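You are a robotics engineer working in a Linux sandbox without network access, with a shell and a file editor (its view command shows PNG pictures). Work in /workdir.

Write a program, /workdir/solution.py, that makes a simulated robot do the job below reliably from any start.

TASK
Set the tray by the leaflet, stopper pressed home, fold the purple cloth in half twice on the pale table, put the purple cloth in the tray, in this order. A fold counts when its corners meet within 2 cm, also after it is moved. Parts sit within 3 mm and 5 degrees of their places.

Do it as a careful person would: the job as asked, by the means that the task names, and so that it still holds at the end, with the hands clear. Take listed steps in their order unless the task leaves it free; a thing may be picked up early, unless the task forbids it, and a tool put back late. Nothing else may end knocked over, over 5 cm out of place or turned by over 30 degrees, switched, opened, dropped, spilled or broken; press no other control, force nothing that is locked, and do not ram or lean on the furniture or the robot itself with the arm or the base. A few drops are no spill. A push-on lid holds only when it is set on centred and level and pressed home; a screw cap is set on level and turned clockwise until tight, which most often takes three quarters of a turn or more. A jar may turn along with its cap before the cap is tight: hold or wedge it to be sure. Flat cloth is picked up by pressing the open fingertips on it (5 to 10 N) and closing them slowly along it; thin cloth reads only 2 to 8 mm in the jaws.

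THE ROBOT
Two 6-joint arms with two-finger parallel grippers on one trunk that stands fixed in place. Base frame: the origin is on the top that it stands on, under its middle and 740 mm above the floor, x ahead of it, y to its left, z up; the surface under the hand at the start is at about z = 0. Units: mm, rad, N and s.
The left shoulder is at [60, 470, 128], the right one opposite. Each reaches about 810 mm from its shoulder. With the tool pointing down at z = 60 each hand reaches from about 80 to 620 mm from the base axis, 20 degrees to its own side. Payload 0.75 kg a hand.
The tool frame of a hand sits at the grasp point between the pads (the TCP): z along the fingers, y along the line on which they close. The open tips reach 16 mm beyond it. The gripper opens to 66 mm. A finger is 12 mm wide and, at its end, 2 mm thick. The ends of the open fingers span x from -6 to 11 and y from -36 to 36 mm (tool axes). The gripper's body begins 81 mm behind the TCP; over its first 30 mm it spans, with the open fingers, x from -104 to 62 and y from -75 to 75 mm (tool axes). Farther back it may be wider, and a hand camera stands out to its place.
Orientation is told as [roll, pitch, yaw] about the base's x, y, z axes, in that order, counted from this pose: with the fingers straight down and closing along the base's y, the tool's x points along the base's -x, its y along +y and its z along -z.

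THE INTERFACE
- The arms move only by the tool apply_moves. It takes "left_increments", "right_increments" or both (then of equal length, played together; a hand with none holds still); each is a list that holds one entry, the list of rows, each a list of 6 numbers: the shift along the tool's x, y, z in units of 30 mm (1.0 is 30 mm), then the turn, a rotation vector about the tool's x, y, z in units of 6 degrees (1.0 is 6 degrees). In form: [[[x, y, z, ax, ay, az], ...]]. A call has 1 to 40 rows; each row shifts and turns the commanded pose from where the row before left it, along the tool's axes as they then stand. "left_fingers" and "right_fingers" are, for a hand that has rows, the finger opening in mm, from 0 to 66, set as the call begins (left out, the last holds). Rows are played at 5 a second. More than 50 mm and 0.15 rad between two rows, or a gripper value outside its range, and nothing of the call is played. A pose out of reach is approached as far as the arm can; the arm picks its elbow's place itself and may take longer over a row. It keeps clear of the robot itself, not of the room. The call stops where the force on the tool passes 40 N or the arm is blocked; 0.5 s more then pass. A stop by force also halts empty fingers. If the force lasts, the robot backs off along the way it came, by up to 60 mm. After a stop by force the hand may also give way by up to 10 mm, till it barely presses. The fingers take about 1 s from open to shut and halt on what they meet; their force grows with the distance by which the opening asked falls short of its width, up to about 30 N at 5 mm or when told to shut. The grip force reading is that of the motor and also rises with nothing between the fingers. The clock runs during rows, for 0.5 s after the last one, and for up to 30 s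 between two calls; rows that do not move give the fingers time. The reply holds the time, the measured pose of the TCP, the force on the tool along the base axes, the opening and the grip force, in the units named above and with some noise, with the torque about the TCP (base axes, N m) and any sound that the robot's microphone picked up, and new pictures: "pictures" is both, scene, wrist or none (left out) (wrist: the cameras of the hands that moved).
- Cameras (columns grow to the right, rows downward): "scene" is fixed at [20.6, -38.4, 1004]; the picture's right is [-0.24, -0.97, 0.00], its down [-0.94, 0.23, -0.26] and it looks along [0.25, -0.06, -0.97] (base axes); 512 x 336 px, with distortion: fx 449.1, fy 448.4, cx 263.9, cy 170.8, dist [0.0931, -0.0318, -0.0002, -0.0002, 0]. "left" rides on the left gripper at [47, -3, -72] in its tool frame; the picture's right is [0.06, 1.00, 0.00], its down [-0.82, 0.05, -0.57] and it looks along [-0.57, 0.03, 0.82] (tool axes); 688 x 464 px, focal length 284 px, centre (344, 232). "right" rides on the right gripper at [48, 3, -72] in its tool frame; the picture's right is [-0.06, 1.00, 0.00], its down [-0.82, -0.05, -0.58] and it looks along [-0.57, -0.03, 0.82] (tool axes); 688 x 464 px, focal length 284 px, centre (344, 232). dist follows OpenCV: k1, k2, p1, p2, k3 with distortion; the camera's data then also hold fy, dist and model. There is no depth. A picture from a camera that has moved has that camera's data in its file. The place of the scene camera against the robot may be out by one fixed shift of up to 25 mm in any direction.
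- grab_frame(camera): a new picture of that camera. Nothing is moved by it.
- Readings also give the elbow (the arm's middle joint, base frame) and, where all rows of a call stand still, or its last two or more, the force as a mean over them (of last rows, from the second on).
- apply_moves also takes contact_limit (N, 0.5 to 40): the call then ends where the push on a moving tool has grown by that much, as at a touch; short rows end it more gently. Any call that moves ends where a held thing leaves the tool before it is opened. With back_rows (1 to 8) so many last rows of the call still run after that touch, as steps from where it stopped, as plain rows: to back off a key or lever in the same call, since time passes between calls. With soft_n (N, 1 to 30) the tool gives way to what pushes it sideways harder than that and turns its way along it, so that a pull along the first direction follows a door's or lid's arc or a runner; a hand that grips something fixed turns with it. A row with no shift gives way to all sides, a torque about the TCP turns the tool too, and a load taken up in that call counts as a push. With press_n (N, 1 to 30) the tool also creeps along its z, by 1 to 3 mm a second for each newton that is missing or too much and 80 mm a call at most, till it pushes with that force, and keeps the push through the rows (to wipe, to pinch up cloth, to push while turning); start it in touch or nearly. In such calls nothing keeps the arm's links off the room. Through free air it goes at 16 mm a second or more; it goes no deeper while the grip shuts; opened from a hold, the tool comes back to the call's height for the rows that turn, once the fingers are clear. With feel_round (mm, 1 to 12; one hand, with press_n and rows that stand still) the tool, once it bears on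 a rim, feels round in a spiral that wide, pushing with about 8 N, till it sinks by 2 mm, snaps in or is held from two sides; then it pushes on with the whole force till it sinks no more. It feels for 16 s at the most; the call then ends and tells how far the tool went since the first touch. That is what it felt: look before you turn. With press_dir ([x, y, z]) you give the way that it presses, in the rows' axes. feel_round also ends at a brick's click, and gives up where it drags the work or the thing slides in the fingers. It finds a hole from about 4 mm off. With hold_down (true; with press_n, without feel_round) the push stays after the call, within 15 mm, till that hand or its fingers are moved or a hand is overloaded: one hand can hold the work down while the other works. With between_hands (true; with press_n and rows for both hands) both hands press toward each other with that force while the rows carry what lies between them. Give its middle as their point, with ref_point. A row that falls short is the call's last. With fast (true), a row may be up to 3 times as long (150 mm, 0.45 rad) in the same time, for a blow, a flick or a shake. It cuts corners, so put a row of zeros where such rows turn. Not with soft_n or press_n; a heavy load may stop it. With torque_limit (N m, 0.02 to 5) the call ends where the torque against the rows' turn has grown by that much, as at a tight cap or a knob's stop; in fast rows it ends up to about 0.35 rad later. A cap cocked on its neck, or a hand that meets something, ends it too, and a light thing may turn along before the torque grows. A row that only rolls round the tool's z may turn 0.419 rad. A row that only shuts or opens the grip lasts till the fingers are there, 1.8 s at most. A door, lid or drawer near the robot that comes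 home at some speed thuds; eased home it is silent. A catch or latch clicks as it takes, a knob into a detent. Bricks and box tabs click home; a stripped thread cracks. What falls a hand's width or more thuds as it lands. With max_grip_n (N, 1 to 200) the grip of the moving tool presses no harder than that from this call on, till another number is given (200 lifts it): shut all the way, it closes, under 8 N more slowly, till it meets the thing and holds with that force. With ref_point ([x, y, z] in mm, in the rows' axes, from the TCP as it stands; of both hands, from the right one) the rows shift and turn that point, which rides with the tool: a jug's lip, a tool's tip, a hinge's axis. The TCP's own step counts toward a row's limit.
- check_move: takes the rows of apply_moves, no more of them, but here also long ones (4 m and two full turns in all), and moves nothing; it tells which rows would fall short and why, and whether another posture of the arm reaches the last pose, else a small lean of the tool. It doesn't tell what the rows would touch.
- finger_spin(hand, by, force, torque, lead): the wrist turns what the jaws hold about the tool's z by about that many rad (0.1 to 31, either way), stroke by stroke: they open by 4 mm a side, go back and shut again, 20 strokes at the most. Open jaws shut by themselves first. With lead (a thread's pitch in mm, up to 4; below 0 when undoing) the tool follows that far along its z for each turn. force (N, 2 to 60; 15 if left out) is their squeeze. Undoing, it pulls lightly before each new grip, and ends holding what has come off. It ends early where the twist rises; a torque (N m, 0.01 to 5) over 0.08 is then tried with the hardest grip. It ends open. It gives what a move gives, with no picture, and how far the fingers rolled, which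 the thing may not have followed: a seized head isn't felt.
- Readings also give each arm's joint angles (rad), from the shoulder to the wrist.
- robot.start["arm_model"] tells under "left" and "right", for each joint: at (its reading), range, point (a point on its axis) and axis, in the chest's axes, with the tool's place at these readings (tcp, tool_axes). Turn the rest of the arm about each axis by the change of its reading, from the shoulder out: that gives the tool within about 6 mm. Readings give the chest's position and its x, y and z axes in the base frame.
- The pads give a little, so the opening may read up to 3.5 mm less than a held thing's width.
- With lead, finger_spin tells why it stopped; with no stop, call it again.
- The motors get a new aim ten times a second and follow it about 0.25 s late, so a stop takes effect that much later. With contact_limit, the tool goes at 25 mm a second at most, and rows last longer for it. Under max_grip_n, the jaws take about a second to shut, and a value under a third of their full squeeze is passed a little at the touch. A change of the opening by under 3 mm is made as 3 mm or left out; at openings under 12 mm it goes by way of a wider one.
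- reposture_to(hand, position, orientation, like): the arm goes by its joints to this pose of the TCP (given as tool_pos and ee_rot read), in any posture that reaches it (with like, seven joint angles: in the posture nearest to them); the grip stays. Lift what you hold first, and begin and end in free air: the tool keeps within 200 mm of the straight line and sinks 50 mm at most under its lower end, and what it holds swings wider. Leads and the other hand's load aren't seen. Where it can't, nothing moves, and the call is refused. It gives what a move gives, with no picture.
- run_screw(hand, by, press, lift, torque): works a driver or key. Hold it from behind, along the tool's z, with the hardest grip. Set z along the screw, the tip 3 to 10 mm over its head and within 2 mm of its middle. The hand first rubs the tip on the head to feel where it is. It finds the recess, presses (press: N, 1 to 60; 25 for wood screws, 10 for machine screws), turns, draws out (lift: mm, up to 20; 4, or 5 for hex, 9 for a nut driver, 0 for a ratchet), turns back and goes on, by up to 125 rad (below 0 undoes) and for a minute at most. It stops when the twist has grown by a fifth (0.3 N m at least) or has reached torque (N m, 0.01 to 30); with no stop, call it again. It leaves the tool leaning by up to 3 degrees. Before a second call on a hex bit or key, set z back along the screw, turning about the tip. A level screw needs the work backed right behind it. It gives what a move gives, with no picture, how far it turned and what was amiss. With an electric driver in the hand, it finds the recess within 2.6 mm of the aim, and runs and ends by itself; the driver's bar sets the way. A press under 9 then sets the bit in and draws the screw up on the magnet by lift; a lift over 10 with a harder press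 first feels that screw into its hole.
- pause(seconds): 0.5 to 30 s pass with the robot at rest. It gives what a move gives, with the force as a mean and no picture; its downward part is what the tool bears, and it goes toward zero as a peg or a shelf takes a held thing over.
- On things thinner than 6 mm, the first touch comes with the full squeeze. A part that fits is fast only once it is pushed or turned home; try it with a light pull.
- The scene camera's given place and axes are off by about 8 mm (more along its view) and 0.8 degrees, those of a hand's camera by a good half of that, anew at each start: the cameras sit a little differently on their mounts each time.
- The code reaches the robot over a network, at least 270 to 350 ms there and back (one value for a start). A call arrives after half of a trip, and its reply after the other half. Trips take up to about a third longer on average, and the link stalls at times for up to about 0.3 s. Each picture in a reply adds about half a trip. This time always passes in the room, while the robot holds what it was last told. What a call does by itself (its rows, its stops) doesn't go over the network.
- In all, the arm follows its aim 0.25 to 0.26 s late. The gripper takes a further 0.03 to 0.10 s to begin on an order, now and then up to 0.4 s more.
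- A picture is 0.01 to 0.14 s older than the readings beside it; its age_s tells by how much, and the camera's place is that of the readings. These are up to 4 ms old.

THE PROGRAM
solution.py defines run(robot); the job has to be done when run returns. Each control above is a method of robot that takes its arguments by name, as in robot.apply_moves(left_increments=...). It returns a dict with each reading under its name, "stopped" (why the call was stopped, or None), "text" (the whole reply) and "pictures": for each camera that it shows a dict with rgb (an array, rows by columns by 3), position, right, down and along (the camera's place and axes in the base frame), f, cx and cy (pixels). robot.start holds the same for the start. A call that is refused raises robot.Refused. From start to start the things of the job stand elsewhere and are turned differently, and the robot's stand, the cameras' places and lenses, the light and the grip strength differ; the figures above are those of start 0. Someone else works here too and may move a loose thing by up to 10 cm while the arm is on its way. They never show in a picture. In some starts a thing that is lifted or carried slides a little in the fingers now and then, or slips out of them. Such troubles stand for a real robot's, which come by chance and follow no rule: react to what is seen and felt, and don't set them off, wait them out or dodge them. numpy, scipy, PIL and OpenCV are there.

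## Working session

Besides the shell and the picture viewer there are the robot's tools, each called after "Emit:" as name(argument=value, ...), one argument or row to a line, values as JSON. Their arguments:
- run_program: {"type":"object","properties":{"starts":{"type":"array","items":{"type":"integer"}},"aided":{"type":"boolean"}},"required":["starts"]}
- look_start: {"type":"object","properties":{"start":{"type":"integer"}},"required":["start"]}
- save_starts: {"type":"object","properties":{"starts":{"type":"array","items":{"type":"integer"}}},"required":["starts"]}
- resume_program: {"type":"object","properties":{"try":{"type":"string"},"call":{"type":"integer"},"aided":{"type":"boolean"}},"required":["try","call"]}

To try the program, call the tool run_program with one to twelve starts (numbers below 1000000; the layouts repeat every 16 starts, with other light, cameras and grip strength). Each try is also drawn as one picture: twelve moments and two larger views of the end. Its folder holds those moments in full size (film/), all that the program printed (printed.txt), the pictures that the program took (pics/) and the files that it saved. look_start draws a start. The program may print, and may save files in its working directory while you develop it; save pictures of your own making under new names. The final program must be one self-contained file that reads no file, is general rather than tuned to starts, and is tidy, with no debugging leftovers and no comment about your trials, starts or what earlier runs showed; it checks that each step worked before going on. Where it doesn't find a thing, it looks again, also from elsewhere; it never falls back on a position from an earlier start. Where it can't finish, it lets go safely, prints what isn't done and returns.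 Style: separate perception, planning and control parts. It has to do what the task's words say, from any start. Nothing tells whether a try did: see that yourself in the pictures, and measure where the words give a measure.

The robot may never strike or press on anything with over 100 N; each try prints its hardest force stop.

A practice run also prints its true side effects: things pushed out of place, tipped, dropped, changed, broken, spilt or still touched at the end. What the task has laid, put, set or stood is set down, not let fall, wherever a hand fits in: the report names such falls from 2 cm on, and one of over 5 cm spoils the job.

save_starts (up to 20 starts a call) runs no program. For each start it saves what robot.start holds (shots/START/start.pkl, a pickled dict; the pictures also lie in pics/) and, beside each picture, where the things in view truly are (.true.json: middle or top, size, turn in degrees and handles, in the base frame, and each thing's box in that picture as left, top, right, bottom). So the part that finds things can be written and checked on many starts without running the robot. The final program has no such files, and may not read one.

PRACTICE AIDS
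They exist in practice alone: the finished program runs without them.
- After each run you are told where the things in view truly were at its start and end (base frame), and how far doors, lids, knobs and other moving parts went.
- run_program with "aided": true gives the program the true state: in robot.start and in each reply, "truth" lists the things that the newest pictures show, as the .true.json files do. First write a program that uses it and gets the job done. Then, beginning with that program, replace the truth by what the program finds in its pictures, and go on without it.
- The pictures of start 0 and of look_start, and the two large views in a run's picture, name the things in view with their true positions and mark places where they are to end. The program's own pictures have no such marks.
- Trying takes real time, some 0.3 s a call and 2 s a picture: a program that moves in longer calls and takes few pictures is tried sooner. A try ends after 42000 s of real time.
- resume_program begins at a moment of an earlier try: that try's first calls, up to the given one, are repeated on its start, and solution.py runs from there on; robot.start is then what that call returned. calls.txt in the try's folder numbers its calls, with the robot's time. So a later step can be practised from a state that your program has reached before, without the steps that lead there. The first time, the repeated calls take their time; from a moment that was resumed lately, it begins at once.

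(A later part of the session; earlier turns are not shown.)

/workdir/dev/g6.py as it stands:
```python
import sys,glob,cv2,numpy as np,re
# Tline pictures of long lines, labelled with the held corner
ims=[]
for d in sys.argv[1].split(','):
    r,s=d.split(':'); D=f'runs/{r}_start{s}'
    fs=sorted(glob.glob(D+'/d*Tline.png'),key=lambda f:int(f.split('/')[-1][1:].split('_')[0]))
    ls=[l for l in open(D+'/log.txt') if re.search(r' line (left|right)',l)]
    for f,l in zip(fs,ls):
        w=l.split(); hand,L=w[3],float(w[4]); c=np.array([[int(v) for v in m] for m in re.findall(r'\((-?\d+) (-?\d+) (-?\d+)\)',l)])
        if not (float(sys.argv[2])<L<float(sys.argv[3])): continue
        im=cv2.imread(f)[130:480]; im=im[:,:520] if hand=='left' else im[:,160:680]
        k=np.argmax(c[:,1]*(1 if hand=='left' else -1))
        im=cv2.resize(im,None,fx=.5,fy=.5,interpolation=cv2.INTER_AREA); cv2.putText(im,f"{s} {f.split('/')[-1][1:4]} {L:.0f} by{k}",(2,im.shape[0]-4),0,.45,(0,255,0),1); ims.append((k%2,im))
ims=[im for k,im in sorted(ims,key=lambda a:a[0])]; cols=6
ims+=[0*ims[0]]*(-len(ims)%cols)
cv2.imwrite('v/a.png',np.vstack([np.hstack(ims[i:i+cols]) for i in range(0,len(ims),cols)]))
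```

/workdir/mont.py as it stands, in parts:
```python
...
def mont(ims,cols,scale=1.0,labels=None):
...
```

```bash
cd /workdir; cat > dev/g8.py <<'E'
import sys,glob,cv2,numpy as np,re
ims=[];H=150;seen=set()
for D in sorted(glob.glob('runs/04[28]_*')+glob.glob('runs/05[69]_*'),reverse=True):
    s=int(D.split('start')[1]); 
    fs=sorted(glob.glob(D+'/d*Tfirst.png'),key=lambda f:int(f.split('/')[-1][1:].split('_')[0]))
    if not fs or s%16 in seen: continue
    seen.add(s%16); f=fs[0]
    im=cv2.imread(f); m=np.argwhere((im[20:,30:]==(0,255,255)).all(-1))+(20,30); c=((m.max(0)+m.min(0))//2)
    im=np.pad(im,((H,H),(H,H),(0,0)))[c[0]:c[0]+2*H,c[1]:c[1]+2*H][30:-30].copy(); cv2.putText(im,f"{D[5:]} L{s%16}",(2,im.shape[0]-4),0,.4,(0,255,0),1); ims.append((s%16,im))
ims=[i for _,i in sorted(ims,key=lambda a:a[0])];cols=4
ims+=[0*ims[0]]*(-len(ims)%cols)
cv2.imwrite('v/a.png',np.vstack([np.hstack(ims[i:i+cols]) for i in range(0,len(ims),cols)]))
E
python3 dev/g8.py; python3 dev/s2.py 056 | cut -c1-330;  python3 dev/s2.py 048 | cut -c1-330; python3 dev/s2.py 042 | cut -c1-330
```

```text
== 056_start33 tray 172 t=402
 182 t=438  R3:246 L1:308 R3:299 L1:339 P250 LAY0@278 O(248x284 11,0) stroke O(248x288 3,2) LAY0@310 O(220x290 2,17) stroke O(218x292 8,12) LAY0@343 O(178x288 6,-4)
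 349 t=890  [stop stopped in row 4 (left ha] L1:310 R3:376 P264 LAY0@411 O(201x290 8,2) LAY0@430 O(184x290 4,-2)
 436 t=1138  R2:337 P231 L0:338 P215 R2:355 L0:358 R2:347 L0:363 R2:367 L0:359 !no two corners of the cloth can be found!
== 056_start36 tray 192 t=460
 202 t=496  R1:225 L0:281 R1:340 [stop stopped in row 4 (left ha] P209 L0:289 R1:335 P273 LAY0@327 O(206x287 6,-1) LAY0@346 O(247x292 3,-1) LAY1@363 S1@369(ex 8,0 sup 0.917 c4 s3.2 T3/4/298) LAY2@393 S2@398(ex 20,4 sup 0.517 c30 s19.6 T26/43/78)
 398 t=1055  L0:292 R3:383 P274 LAY0@444 O(249x288 1,1) LAY0@463 O(250x293 2,1) LAY1@483 S1@489(ex 9,2 sup 0.971 c4 s2.0 T1/4/297) LAY2@513 S2@518(ex 14,6 sup 0.619 c22 s10.9 T6/7/49)
 518 t=1406  R0:184 L1:343 P273 LAY0@570 O(233x289 3,-0) LAY0@591 O(249x292 3,16) stroke O(251x294 5,14) !the right hand cannot reach [ 174. -327. 106.]!
== 056_start38 !the bowl cannot be taken! !the bowl cannot be taken! !the bowl cannot be taken! !the bowl cannot be taken! !the bowl cannot be taken! !the bowl cannot be taken! !the bowl cannot be taken! !the bowl cannot be taken! !the bowl cannot be taken! !the bowl cannot be taken!
== 056_start39 tray 195 t=458
 205 t=493  R2:314 L0:287 R2:318 P234 L0:352 R2:269 L3:262 R2:338 P236 L0:352 P223 !no two corners of the cloth can be found!
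 372 t=1006  R3:258 L0:250 !the right hand cannot pinch at [299. 130.]!
 412 t=1139  L3:245 R1:326 P261 LAY0@463 O(239x287 3,15) stroke O(241x292 6,13) LAY0@498 O(248x292 3,6) LAY0@519 O(238x292 1,7) LAY1@539 S1@545(ex 8,-3 sup 0.929 c6 s2.4 T8/15/295) LAY2@569 S2@574(ex 6,2 sup 0.955 c5 s3.2 T10/11/20) scoop2.4 S2@607(ex 2,4 sup 0.955 c3 s2.6 T6/7/18)
== 056_start41 [stop None (right hand out of r] !a move was cut short: out of reach! tray 297 t=727
 307 t=763  R1:382 P264 LAY0@350 O(240x288 -1,2) LAY0@371 O(248x294 0,1) LAY1@393 S1@399(ex 6,4 sup 0.964 c3 s2.6 T2/4/300) LAY2@425 S2@430(ex 6,17 sup 0.738 c16 s9.5 T8/11/45)
 430 t=1092  [stop stopped in row 4 (left ha] L2:300 R0:403 L2:369 R0:363 L2:362 R0:351 L2:370 R0:329 !no two corners of the cloth can be found!
 594 t=1530  R2:276 L0:339 R2:348 P256 LAY0@667 O(217x289 17,-1) stroke O(220x292 15,3) LAY0@705 O(239x292 3,22) stroke O(237x294 2,14) LAY0@741 O(241x294 10,1) stroke O(246x294 8,1) LAY0@776 O(247x292 -1,14) stroke O(248x294 0,10)
== 056_start42 tray 183 t=487
 193 t=521  R2:158 !the left hand cannot pinch at [ 281. -202.]! !the cloth lies where the fingers cannot take it! !the cloth lies where the fingers cannot take it!
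== 056_start45 [stop stopped in row 5 (right h] !a move was cut short: stopped in row 5 (right ha! tray 167 t=397
 177 t=433  [stop stopped in row 4 (left ha] !the cloth cannot be pinched up!
 222 t=542  L3:354 P275 LAY0@257 O(234x287 5,-0) LAY0@276 O(239x293 2,2) LAY1@294 S1@300(ex 4,-2 sup 0.85 c4 s3.8 T2/7/297) LAY2@322 S2@327(ex 4,2 sup 0.963 c6 s2.4 T4/6/14) scoop1.8 S2@352(ex 6,2 sup 0.782 c9 s6.7 T8/9/35) scoop2.5 S2@386(ex 3,4 sup 0.641 c10 s11.5 T2/9/50) !the cloth does not lie well in the tray!
 396 t=1021  R0:406 L2:361 R0:258 L2:281 !the right hand cannot pinch at [335. 83.]!
== 056_start46 !the stopper cannot be taken! !the stopper cannot be taken! !the stopper cannot be taken! !the stopper cannot be found!
== 048_start33 tray 173 t=388
 183 t=423 
== 048_start36 !the stopper cannot be taken! !the stopper cannot be taken! !the stopper cannot be taken! !the stopper cannot be taken! !the stopper cannot be taken! !the stopper cannot be taken!
== 048_start38
== 048_start39 [stop stopped in row 6 (right h] !a move was cut short: stopped in row 6 (right ha! !the flask cannot be taken! !the flask cannot be taken! !the flask cannot be taken! !the flask cannot be taken! !the flask cannot be taken! !the flask cannot be taken! !the flask cannot be taken! !the flask cannot be taken! !the fl
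== 048_start41 !the flask cannot be taken! tray 282 t=628
 292 t=666  R1:384 P244 L3:355 R1:324 L3:337 P265 LAY0@391 O(238x289 10,3) LAY0@410 O(220x298 2,12) LAY0@437 O(244x294 7,1) LAY1@457 S1@463(ex 14,7 sup 0.684 c19 s10.1 T20/31/313)
 463 t=1172  L2:271 R1:334 P283 LAY0@515 O(248x284 8,6) LAY1@536 S1@542(ex 5,-14 sup 0.6 c20 s12.1 T6/136/288)
== 048_start42 tray 175 t=398
 185 t=432  R2:285 L1:261 R2:293 L1:270 R3:321 L1:342 P266 LAY0@293 O(231x289 15,6) LAY0@312 O(249x291 -0,21) LAY0@331 O(247x291 13,16) LAY0@350 O(249x291 1,18) LAY0@369 O(250x292 14,0) LAY0@388 O(249x292 1,17) LAY0@406 O(251x292 14,2) LAY0@424
 430 t=1182  L0:394 P273 LAY0@462 O(233x288 -0,17) LAY0@481 O(240x304 96,2)
== 048_start45 !the stopper cannot be taken! !the stopper cannot be taken! !the stopper cannot be taken! !the stopper cannot be taken! !the stopper cannot be taken! !the stopper cannot be taken! !the stopper cannot be taken! !the stopper cannot be taken! !the stopper cannot be taken! !the stopper cannot be taken! [stop None (rig
== 048_start46 tray 136 t=336
 146 t=372  R1:323 L3:368 R1:372 P256 LAY0@233 O(222x287 1,6) LAY1@253 S1@259(ex 3,0 sup 0.834 c8 s5.4 T38/156/322) S1@279(ex -8,2 sup 0.625 c23 s16.3 T36/144/315)
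 279 t=757  L0:299 R2:372 L0:378 R2:395 L0:402 P210 R2:356 P249 L0:370 P217 R2:353 P229 !no two corners of the cloth can be found!
== 048_start48 tray 163 t=349
 173 t=385  L3:363 P277 LAY0@209 O(239x290 3,2) LAY1@226 S1@232(ex 6,-1 sup 0.762 c6 s4.7 T2/4/297) LAY2@250 S2@256(ex 4,8 sup 0.755 c14 s8.6 T1/10/22)
 256 t=659  L2:366 R0:368 L2:270 R0:289 L2:334 R0:317 L2:312 R0:353 !there is no place to pinch the cloth!
== 048_start53 !the flask cannot be taken! tray 173 t=433
 183 t=469  L3:368 P276 LAY0@227 O(237x294 1,8) LAY1@248 S1@254(ex 7,1 sup 0.894 c6 s3.6 T1/2/294) LAY2@271 S2@277(ex 8,6 sup 0.858 c11 s5.5 T4/12/23)
 277 t=754  L2:209 R0:195 L2:297 R3:379 P272 LAY0@384 O(237x292 2,2) LAY1@405 S1@411(ex 6,-2 sup 0.835 c6 s3.2 T4/8/294) LAY2@429 S2@435(ex 13,7 sup 0.629 c20 s9.8 T7/8/54)
== 042_start32 [stop stopped in row 8 (right h] !a move was cut short: stopped in row 8 (right ha! [stop stopped in row 3 (right h] tray 228 t=595
 238 t=630  L2:323 R0:305 L2:318 R0:332 L2:347 P231 R0:279 L1:312 [stop stopped in row 11 (right ] !a move was cut short: stopped in row 11 (right h!
== 042_start34 tray 155 t=335
 165 t=371  R2:232 L3:336 P279 LAY0@216 O(238x287 24,2) LAY0@235 O(239x292 2,4) LAY1@254 S1@260(ex 4,1 sup 0.823 c7 s4.9 T13/40/296) LAY2@273 S2@279(ex 10,30 sup 0.489 c25 s17.3 T2/33/66)
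== 042_start35 tray 161 t=356
 171 t=392  L3:365 P268 LAY0@209 O(234x290 3,2) LAY1@227 S1@233(ex 4,-2 sup 0.853 c5 s4.4 T2/2/291) LAY2@245 S2@251(ex 10,8 sup 0.679 c15 s14.1 T2/7/52)
== 042_start37 tray 167 t=399
 177 t=435  R1:390 P269 LAY0@211 O(234x292 2,3) LAY1@232 S1@238(ex 5,-0 sup 0.893 c6 s3.5 T2/5/297) LAY2@250 S2@256(ex 14,12 sup 0.511 c28 s25.2 T29/32/89)
== 042_start40 tray 152 t=330
 162 t=366  L3:379 R1:389 P265 LAY0@221 O(235x292 2,1) LAY1@240 S1@246(ex 6,0 sup 0.889 c4 s4.0 T4/6/293) LAY2@259 S2@265(ex 24,10 sup 0.492 c24 s15.4 T28/32/92)
== 042_start43 tray 188 t=415
 198 t=450  L3:361 P262 [stop stopped in row 4 (left ha] LAY0@239 O(230x288 1,4) LAY1@258 S1@264(ex 4,-6 sup 0.874 c8 s3.7 T2/7/290) LAY2@277 S2@283(ex 6,2 sup 0.831 c14 s6.5 T5/5/22)
== 042_start44 tray 138 t=294
 148 t=329  L3:375 P265 LAY0@185 O(230x288 -1,3) LAY1@204 S1@210(ex 4,-6 sup 0.88 c6 s3.3 T3/8/291) LAY2@223 S2@229(ex 6,2 sup 0.941 c7 s2.5 T2/4/14) scoop2.9 LAYTRUE@250 S2@255(ex 14,11 sup 0.79 c9 s4.8 T3/4/14)
== 042_start47 tray 211 t=519
 221 t=554  L2:234 R0:359 P270 LAY0@298 O(226x288 4,9) LAY1@319 S1@325(ex 8,-4 sup 0.853 c12 s3.8 T18/19/299)
```

View /workdir/v/a.png

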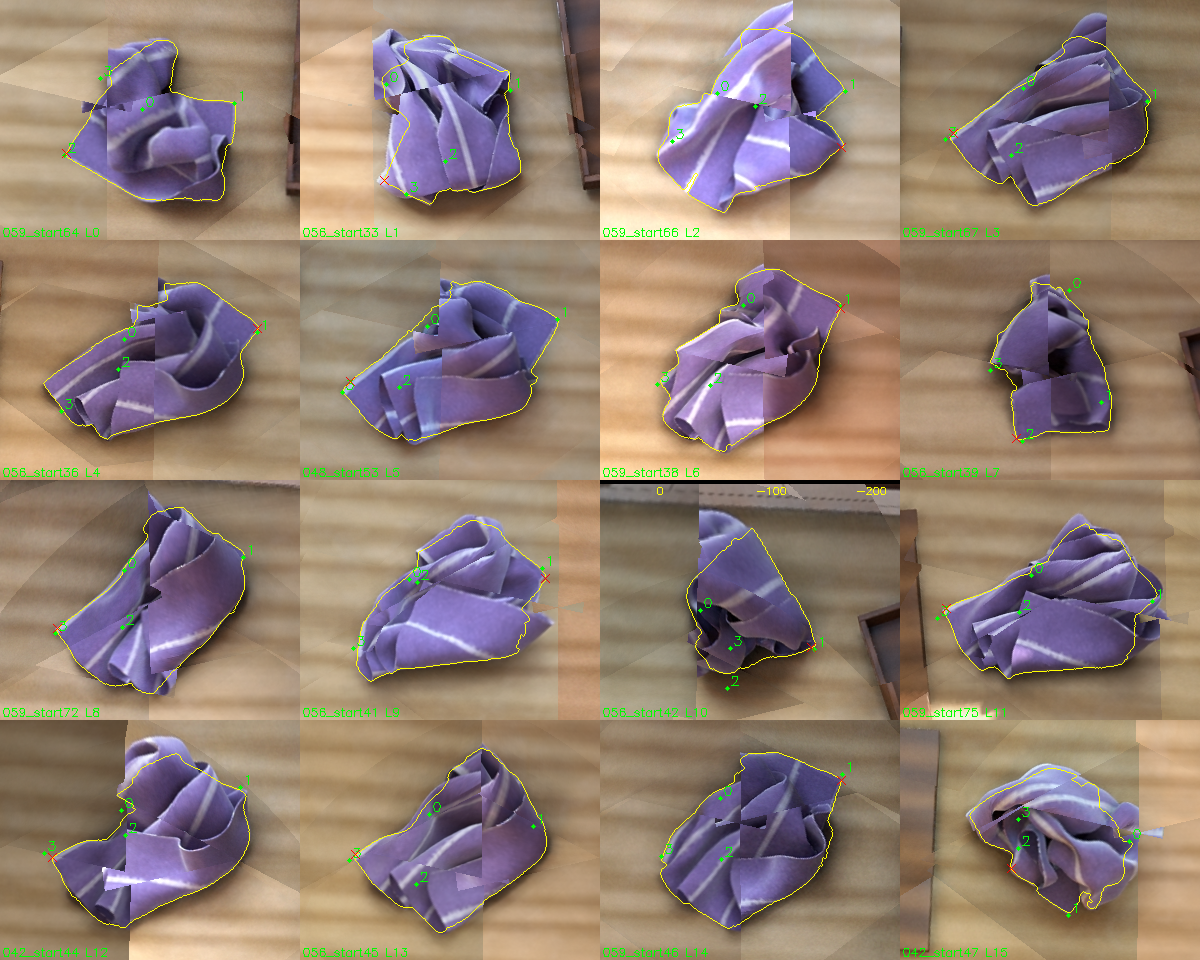

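```bash
cd /workdir; python3 dev/g6.py 059:38,059:66,059:72,059:64 295 420; grep -h -B3 -A3 " line " runs/059_start38/log.txt | sed -n 150,200p | cut -c1-200
```

```text
457 t=1383 angles [172 146]
457 t=1383 angles [163 157]
457 t=1383 angles [140 132]
457 t=1383 line right 312 cloth (247 -107 4) (265 -24 9) (238 -145 1) (240 -278 21) open 0.4 top 61
467 t=1403 pinch (left) 40 (([0.4 -0.4 3.8] 12.6)) 4.4 (0) (0)
475 t=1418 pinch (left) 44 (([-1.6 -1.7 4.3] 5.9)) 4.3 (2) (2)
476 t=1422 holding ((left 2 32.6))
--
478 t=1434 angles [128 121]
478 t=1434 angles [139 135]
478 t=1434 angles [132 122]
478 t=1434 line left 296 cloth (261 114 1) (245 329 31) (242 218 11) (227 51 10) open 0.39 top 71
489 t=1456 pinch (right) 40 (([0.4 3.3 5.2] 2.4)) 3.9 (6.8) (2)
490 t=1460 holding ((right 2 4.8))
491 t=1468 holding ((right 2 4.5))
492 t=1472 angles [165 144]
492 t=1472 angles [177 151]
492 t=1472 angles [135 129]
492 t=1472 line right 309 cloth (227 -127 2) (247 -20 10) (241 -99 1) (250 -297 24) open 0.42 top 55
503 t=1498 pinch (left) 40 (([0.7 -1.3 3.0] 12.4)) 7.9 (2) (2)
504 t=1503 holding ((left 2 4.9))
505 t=1510 holding ((left 2 4.9))
506 t=1515 angles [123 115]
506 t=1515 angles [171 140]
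506 t=1515 angles [126 117]
506 t=1515 line left 309 cloth (249 99 1) (242 324 20) (262 176 2) (203 39 11) open 0.41 top 58
518 t=1542 pinch (right) 40 (([1.0 0.6 1.9] 8.3)) 8.1 (3.1) (1.7)
519 t=1546 holding ((right 1.7 33.1))
520 t=1554 holding ((right 1.7 33.8))
521 t=1558 angles [138 129]
521 t=1558 angles [170 162]
521 t=1558 angles [140 130]
521 t=1558 line right 323 cloth (229 -147 8) (267 -14 8) (237 -124 1) (251 -301 41) open 0.43 top 64
521 t=1558 hem [-6.0 -3.9 -2.2 1.3 3.2 5.0 6.8 8.4 9.6 10.9 11.2] [-23.0]
521 t=1558 flank
532 t=1588 pinch (right) 40 (([0.9 1.7 3.4] 6.5)) 7.9 (3.1) (3.1)
--
535 t=1606 angles [102 91]
535 t=1606 angles [106 93]
535 t=1606 angles [141 106]
535 t=1606 line right 252 cloth (262 -216 39) (262 -195 19) (238 -60 9) (241 -160 7) open 0.26 top 63
537 t=1616 holding ((right 3.1 6.2))
538 t=1622 holding ((right 3.1 6.5))
539 t=1627 angles [96 92]
539 t=1627 angles [101 94]
539 t=1627 angles [111 97]
539 t=1627 line right 260 cloth (256 -121 35) (264 -99 5) (225 34 8) (236 -58 1) open 0.26 top 63
549 t=1654 pinch (left) 40 (([1.4 -2.0 3.3] 13.1)) 8 (2.7) (2)
550 t=1658 holding ((left 2 4.4))
551 t=1666 holding ((left 2 4.3))
552 t=1671 angles [117 115]
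```

View /workdir/v/a.png

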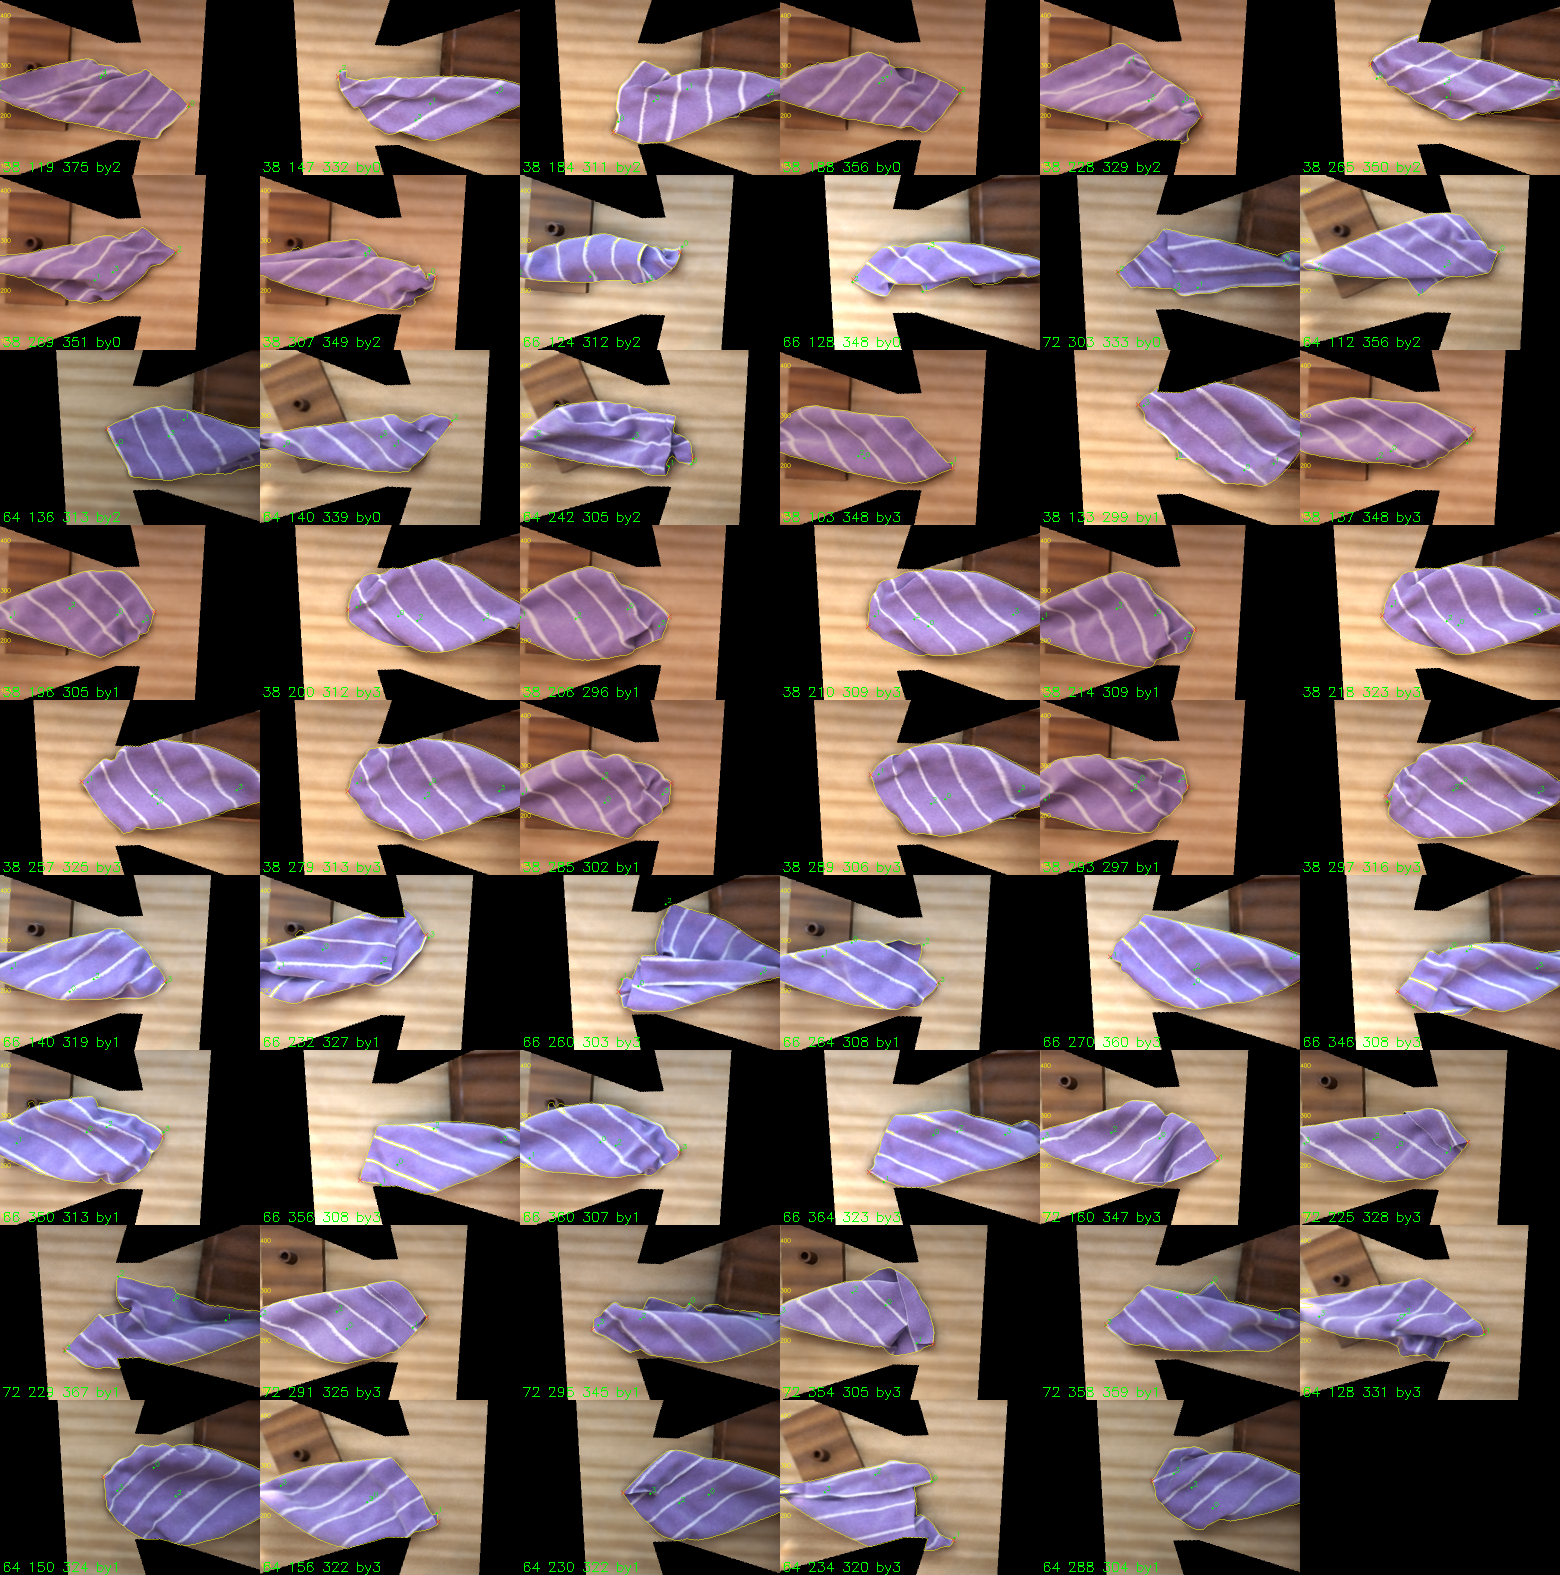

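```bash
cd /workdir; for d in 059_start75 056_start45 056_start39 055_start35 054_start35; do echo "== $d"; grep -h -B9 -A3 -m1 " scooped " runs/$d/log.txt | grep -v "confirm\|changed\|holding" | cut -c1-190;  grep -h -B30 -m1 " scooped " runs/$d/log.txt | grep overview | tail -1; done; ls runs/059_start75 | grep -i "scoop\|hover" | head; cat mont.py | head -20
```

```text
== 059_start75
340 t=867 sheet 2 [258 -0.5] [5.0 1.0] 4.71 0.959 [4.6 4.6 1.8 5.4] [2.1 1.7 1.7 2.2] TRUE pairs 7 10 max 16
353 t=903 step 30.3 0.618 3.39 [5.5 8.2 -1.7]
354 t=904 step 24.1 1.32 3.1 [8.8 12.8 -0.3]
355 t=906 step 19 -0.836 2.88 [4.0 6.5 -1.2]
356 t=907 step 13.9 0.56 2.67 [-2.5 -5.4 6.8]
360 t=912 scooped 2.4 TRUE pairs 9 14 max 34 cloth (209 -85 3) (181 -67 11) (181 -77 1) (190 -77 1) open 0.24 top 35
363 t=923 over TRUE pairs 7 14 max 35 cloth (268 -228 11) (297 -210 20) (288 -206 10) (286 -213 9) open 0.24 top 43
370 t=941 tray cloth (264 -248 12) (293 -231 19) (283 -228 10) (281 -234 9) open 0.27 top 24
340 t=867 overview cloth (186 -72 10) (182 -66 8) (183 -76 1) (193 -76 1) open 0.26 top 15
== 056_start45
327 t=851 sheet 2 [257 -5.3] [4.5 1.5] 1.86 0.963 [2.6 4.1 3.2 5.7] [1.8 1.8 2.0 2.4] TRUE pairs 4 6 max 14
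340 t=887 step 30.2 2.44 1.09 [8.0 11.8 -0.2]
341 t=888 step 24.2 1.21 0.899 [8.3 11.5 0.5]
342 t=890 step 18.5 -0.978 1.21 [8.4 11.2 1.1]
343 t=891 step 14.2 0.851 0.289 [8.2 8.3 12.2]
347 t=896 scooped 1.8 TRUE pairs 8 9 max 35 cloth (202 -90 5) (170 -76 3) (173 -84 1) (181 -85 1) open 0.26 top 31
352 t=908 overview cloth (202 -91 4) (170 -76 3) (173 -84 1) (181 -85 1) open 0.27 top 17
352 t=908 sheet 2 [245 -8.2] [6.5 2.5] 3.57 0.782 [8.8 3.2 3.0 6.5] [3.2 3.1 5.8 6.7] TRUE pairs 8 9 max 35
327 t=851 overview cloth (185 -78 5) (182 -73 3) (185 -80 1) (193 -82 1) open 0.26 top 15
== 056_start39
574 t=1578 sheet 2 [252 24.9] [6.0 2.5] -2.99 0.955 [4.1 3.7 3.7 5.1] [2.0 3.2 2.3 2.1] TRUE pairs 10 11 max 20
587 t=1614 step 30.5 5.23 -0.606 [8.8 10.5 0.6]
588 t=1615 step 24.7 1.59 -0.868 [10.1 14.2 2.0]
589 t=1616 step 19.4 -1.21 -1.08 [8.7 13.5 1.1]
590 t=1617 step 13.7 -0.74 -0.872 [5.1 7.7 0.1]
594 t=1622 scooped 2.4 TRUE pairs 9 10 max 19 cloth (188 -53 9) (188 -43 13) (184 -57 1) (193 -57 1) open 0.23 top 34
596 t=1626 over TRUE pairs 9 10 max 19 cloth (213 -48 9) (218 -40 12) (209 -50 1) (218 -55 1) open 0.16 top 90
574 t=1578 overview cloth (176 -44 10) (177 -34 14) (172 -48 1) (182 -48 1) open 0.26 top 19
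== 055_start35
24 t=635 laid 2 [312 44 9.6] cloth (191 -98 3) (195 -95 4) (198 -94 1) (190 -95 1) open 0.25 top 29
29 t=650 overview cloth (191 -98 3) (194 -95 4) (197 -94 1) (189 -95 1) open 0.26 top 12
29 t=650 sheet 2 [256 -20.5] [6.0 5.0] 4.86 0.939 [4.0 6.9 3.3 4.1] [2.3 2.2 2.4 2.1] TRUE pairs 4 4 max 8
39 t=669 step 30 3.49 2.97 [0.6 -1.6 3.6]
40 t=671 step 25.2 1.94 2.81 [9.6 11.7 1.7]
41 t=672 step 19.2 -1.09 2.55 [8.2 10.5 0.8]
42 t=673 step 13.6 -0.356 3.14 [8.7 11.5 -0.5]
46 t=678 scooped 2.8 TRUE pairs 4 4 max 8 cloth (189 -98 2) (193 -94 4) (195 -94 1) (187 -95 1) open 0.24 top 29
48 t=682 over TRUE pairs 4 5 max 8 cloth (237 -83 3) (241 -80 4) (245 -82 1) (237 -80 1) open 0.18 top 91
29 t=650 overview cloth (191 -98 3) (194 -95 4) (197 -94 1) (189 -95 1) open 0.26 top 12
== 054_start35
24 t=631 laid 2 [313 46 10.3] cloth (191 -96 3) (195 -93 4) (198 -92 1) (191 -93 1) open 0.25 top 29
29 t=646 overview cloth (190 -95 3) (194 -93 4) (198 -92 1) (190 -93 1) open 0.26 top 13
29 t=646 sheet 2 [256 -18.9] [6.0 4.5] 4.43 0.933 [4.5 6.4 3.2 4.3] [2.4 2.5 2.7 1.9] TRUE pairs 3 5 max 9
38 t=663 step 30 4.32 3.02 [7.7 9.5 0.4]
39 t=664 step 25.2 1.43 2.86 [9.4 11.1 1.6]
40 t=666 step 19.2 -1.67 2.47 [8.3 10.5 1.2]
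41 t=667 step 12.8 -1.32 2.3 [1.4 1.9 5.5]
45 t=672 scooped 2.8 TRUE pairs 3 4 max 8 cloth (192 -89 3) (198 -85 4) (198 -87 1) (191 -87 1) open 0.24 top 27
47 t=676 over TRUE pairs 2 3 max 7 cloth (240 -70 2) (247 -70 4) (247 -71 1) (241 -68 1) open 0.18 top 90
29 t=646 overview cloth (190 -95 3) (194 -93 4) (198 -92 1) (190 -93 1) open 0.26 top 13
d161_hover_left.png
d162_hover_right.png
d170_hover_left.png
d171_hover_right.png
d179_hover_left.png
d180_hover_right.png
d195_hover_right.png
d196_scoop_right.png
d197_scoop_right.png
d267_hover_left.png
import sys,cv2,numpy as np
def mont(ims,cols,scale=1.0,labels=None):
    ims=[cv2.resize(i,None,fx=scale,fy=scale,interpolation=cv2.INTER_CUBIC if scale>1 else cv2.INTER_AREA) if scale!=1 else i.copy() for i in ims]
    h=max(i.shape[0] for i in ims);w=max(i.shape[1] for i in ims)
    rows=(len(ims)+cols-1)//cols
    out=np.zeros((rows*h,cols*w,3),np.uint8)
    for k,i in enumerate(ims):
        if labels: cv2.putText(i,str(labels[k]),(5,20),0,0.6,(0,255,0),2)
        out[(k//cols)*h:(k//cols)*h+i.shape[0],(k%cols)*w:(k%cols)*w+i.shape[1]]=i
    return out
if __name__=='__main__':
    out,cols,scale=sys.argv[1],int(sys.argv[2]),float(sys.argv[3])
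    fs=sys.argv[4:]
    cv2.imwrite(out,mont([cv2.imread(f) for f in fs],cols,scale,[f.split('/')[-1][:-4] for f in fs]))
```

```bash
cd /workdir; python3 - <<'E'
import glob,cv2,numpy as np
from mont import mont
ims=[];L=[]
for d in ['059_start75','056_start45','056_start39','055_start35']:
    fs=sorted(glob.glob(f'runs/{d}/d*.png'),key=lambda f:int(f.split('/')[-1][1:].split('_')[0]))
    i=[k for k,f in enumerate(fs) if 'scoop' in f][0]
    for f in fs[i-1:i+2]:
        ims.append(cv2.imread(f)[60:464,120:580]); L.append(d+' '+f.split('/')[-1][:-4])
cv2.imwrite('v/a.png',mont(ims,3,0.9,L))
E
```

```text
(no output)
```

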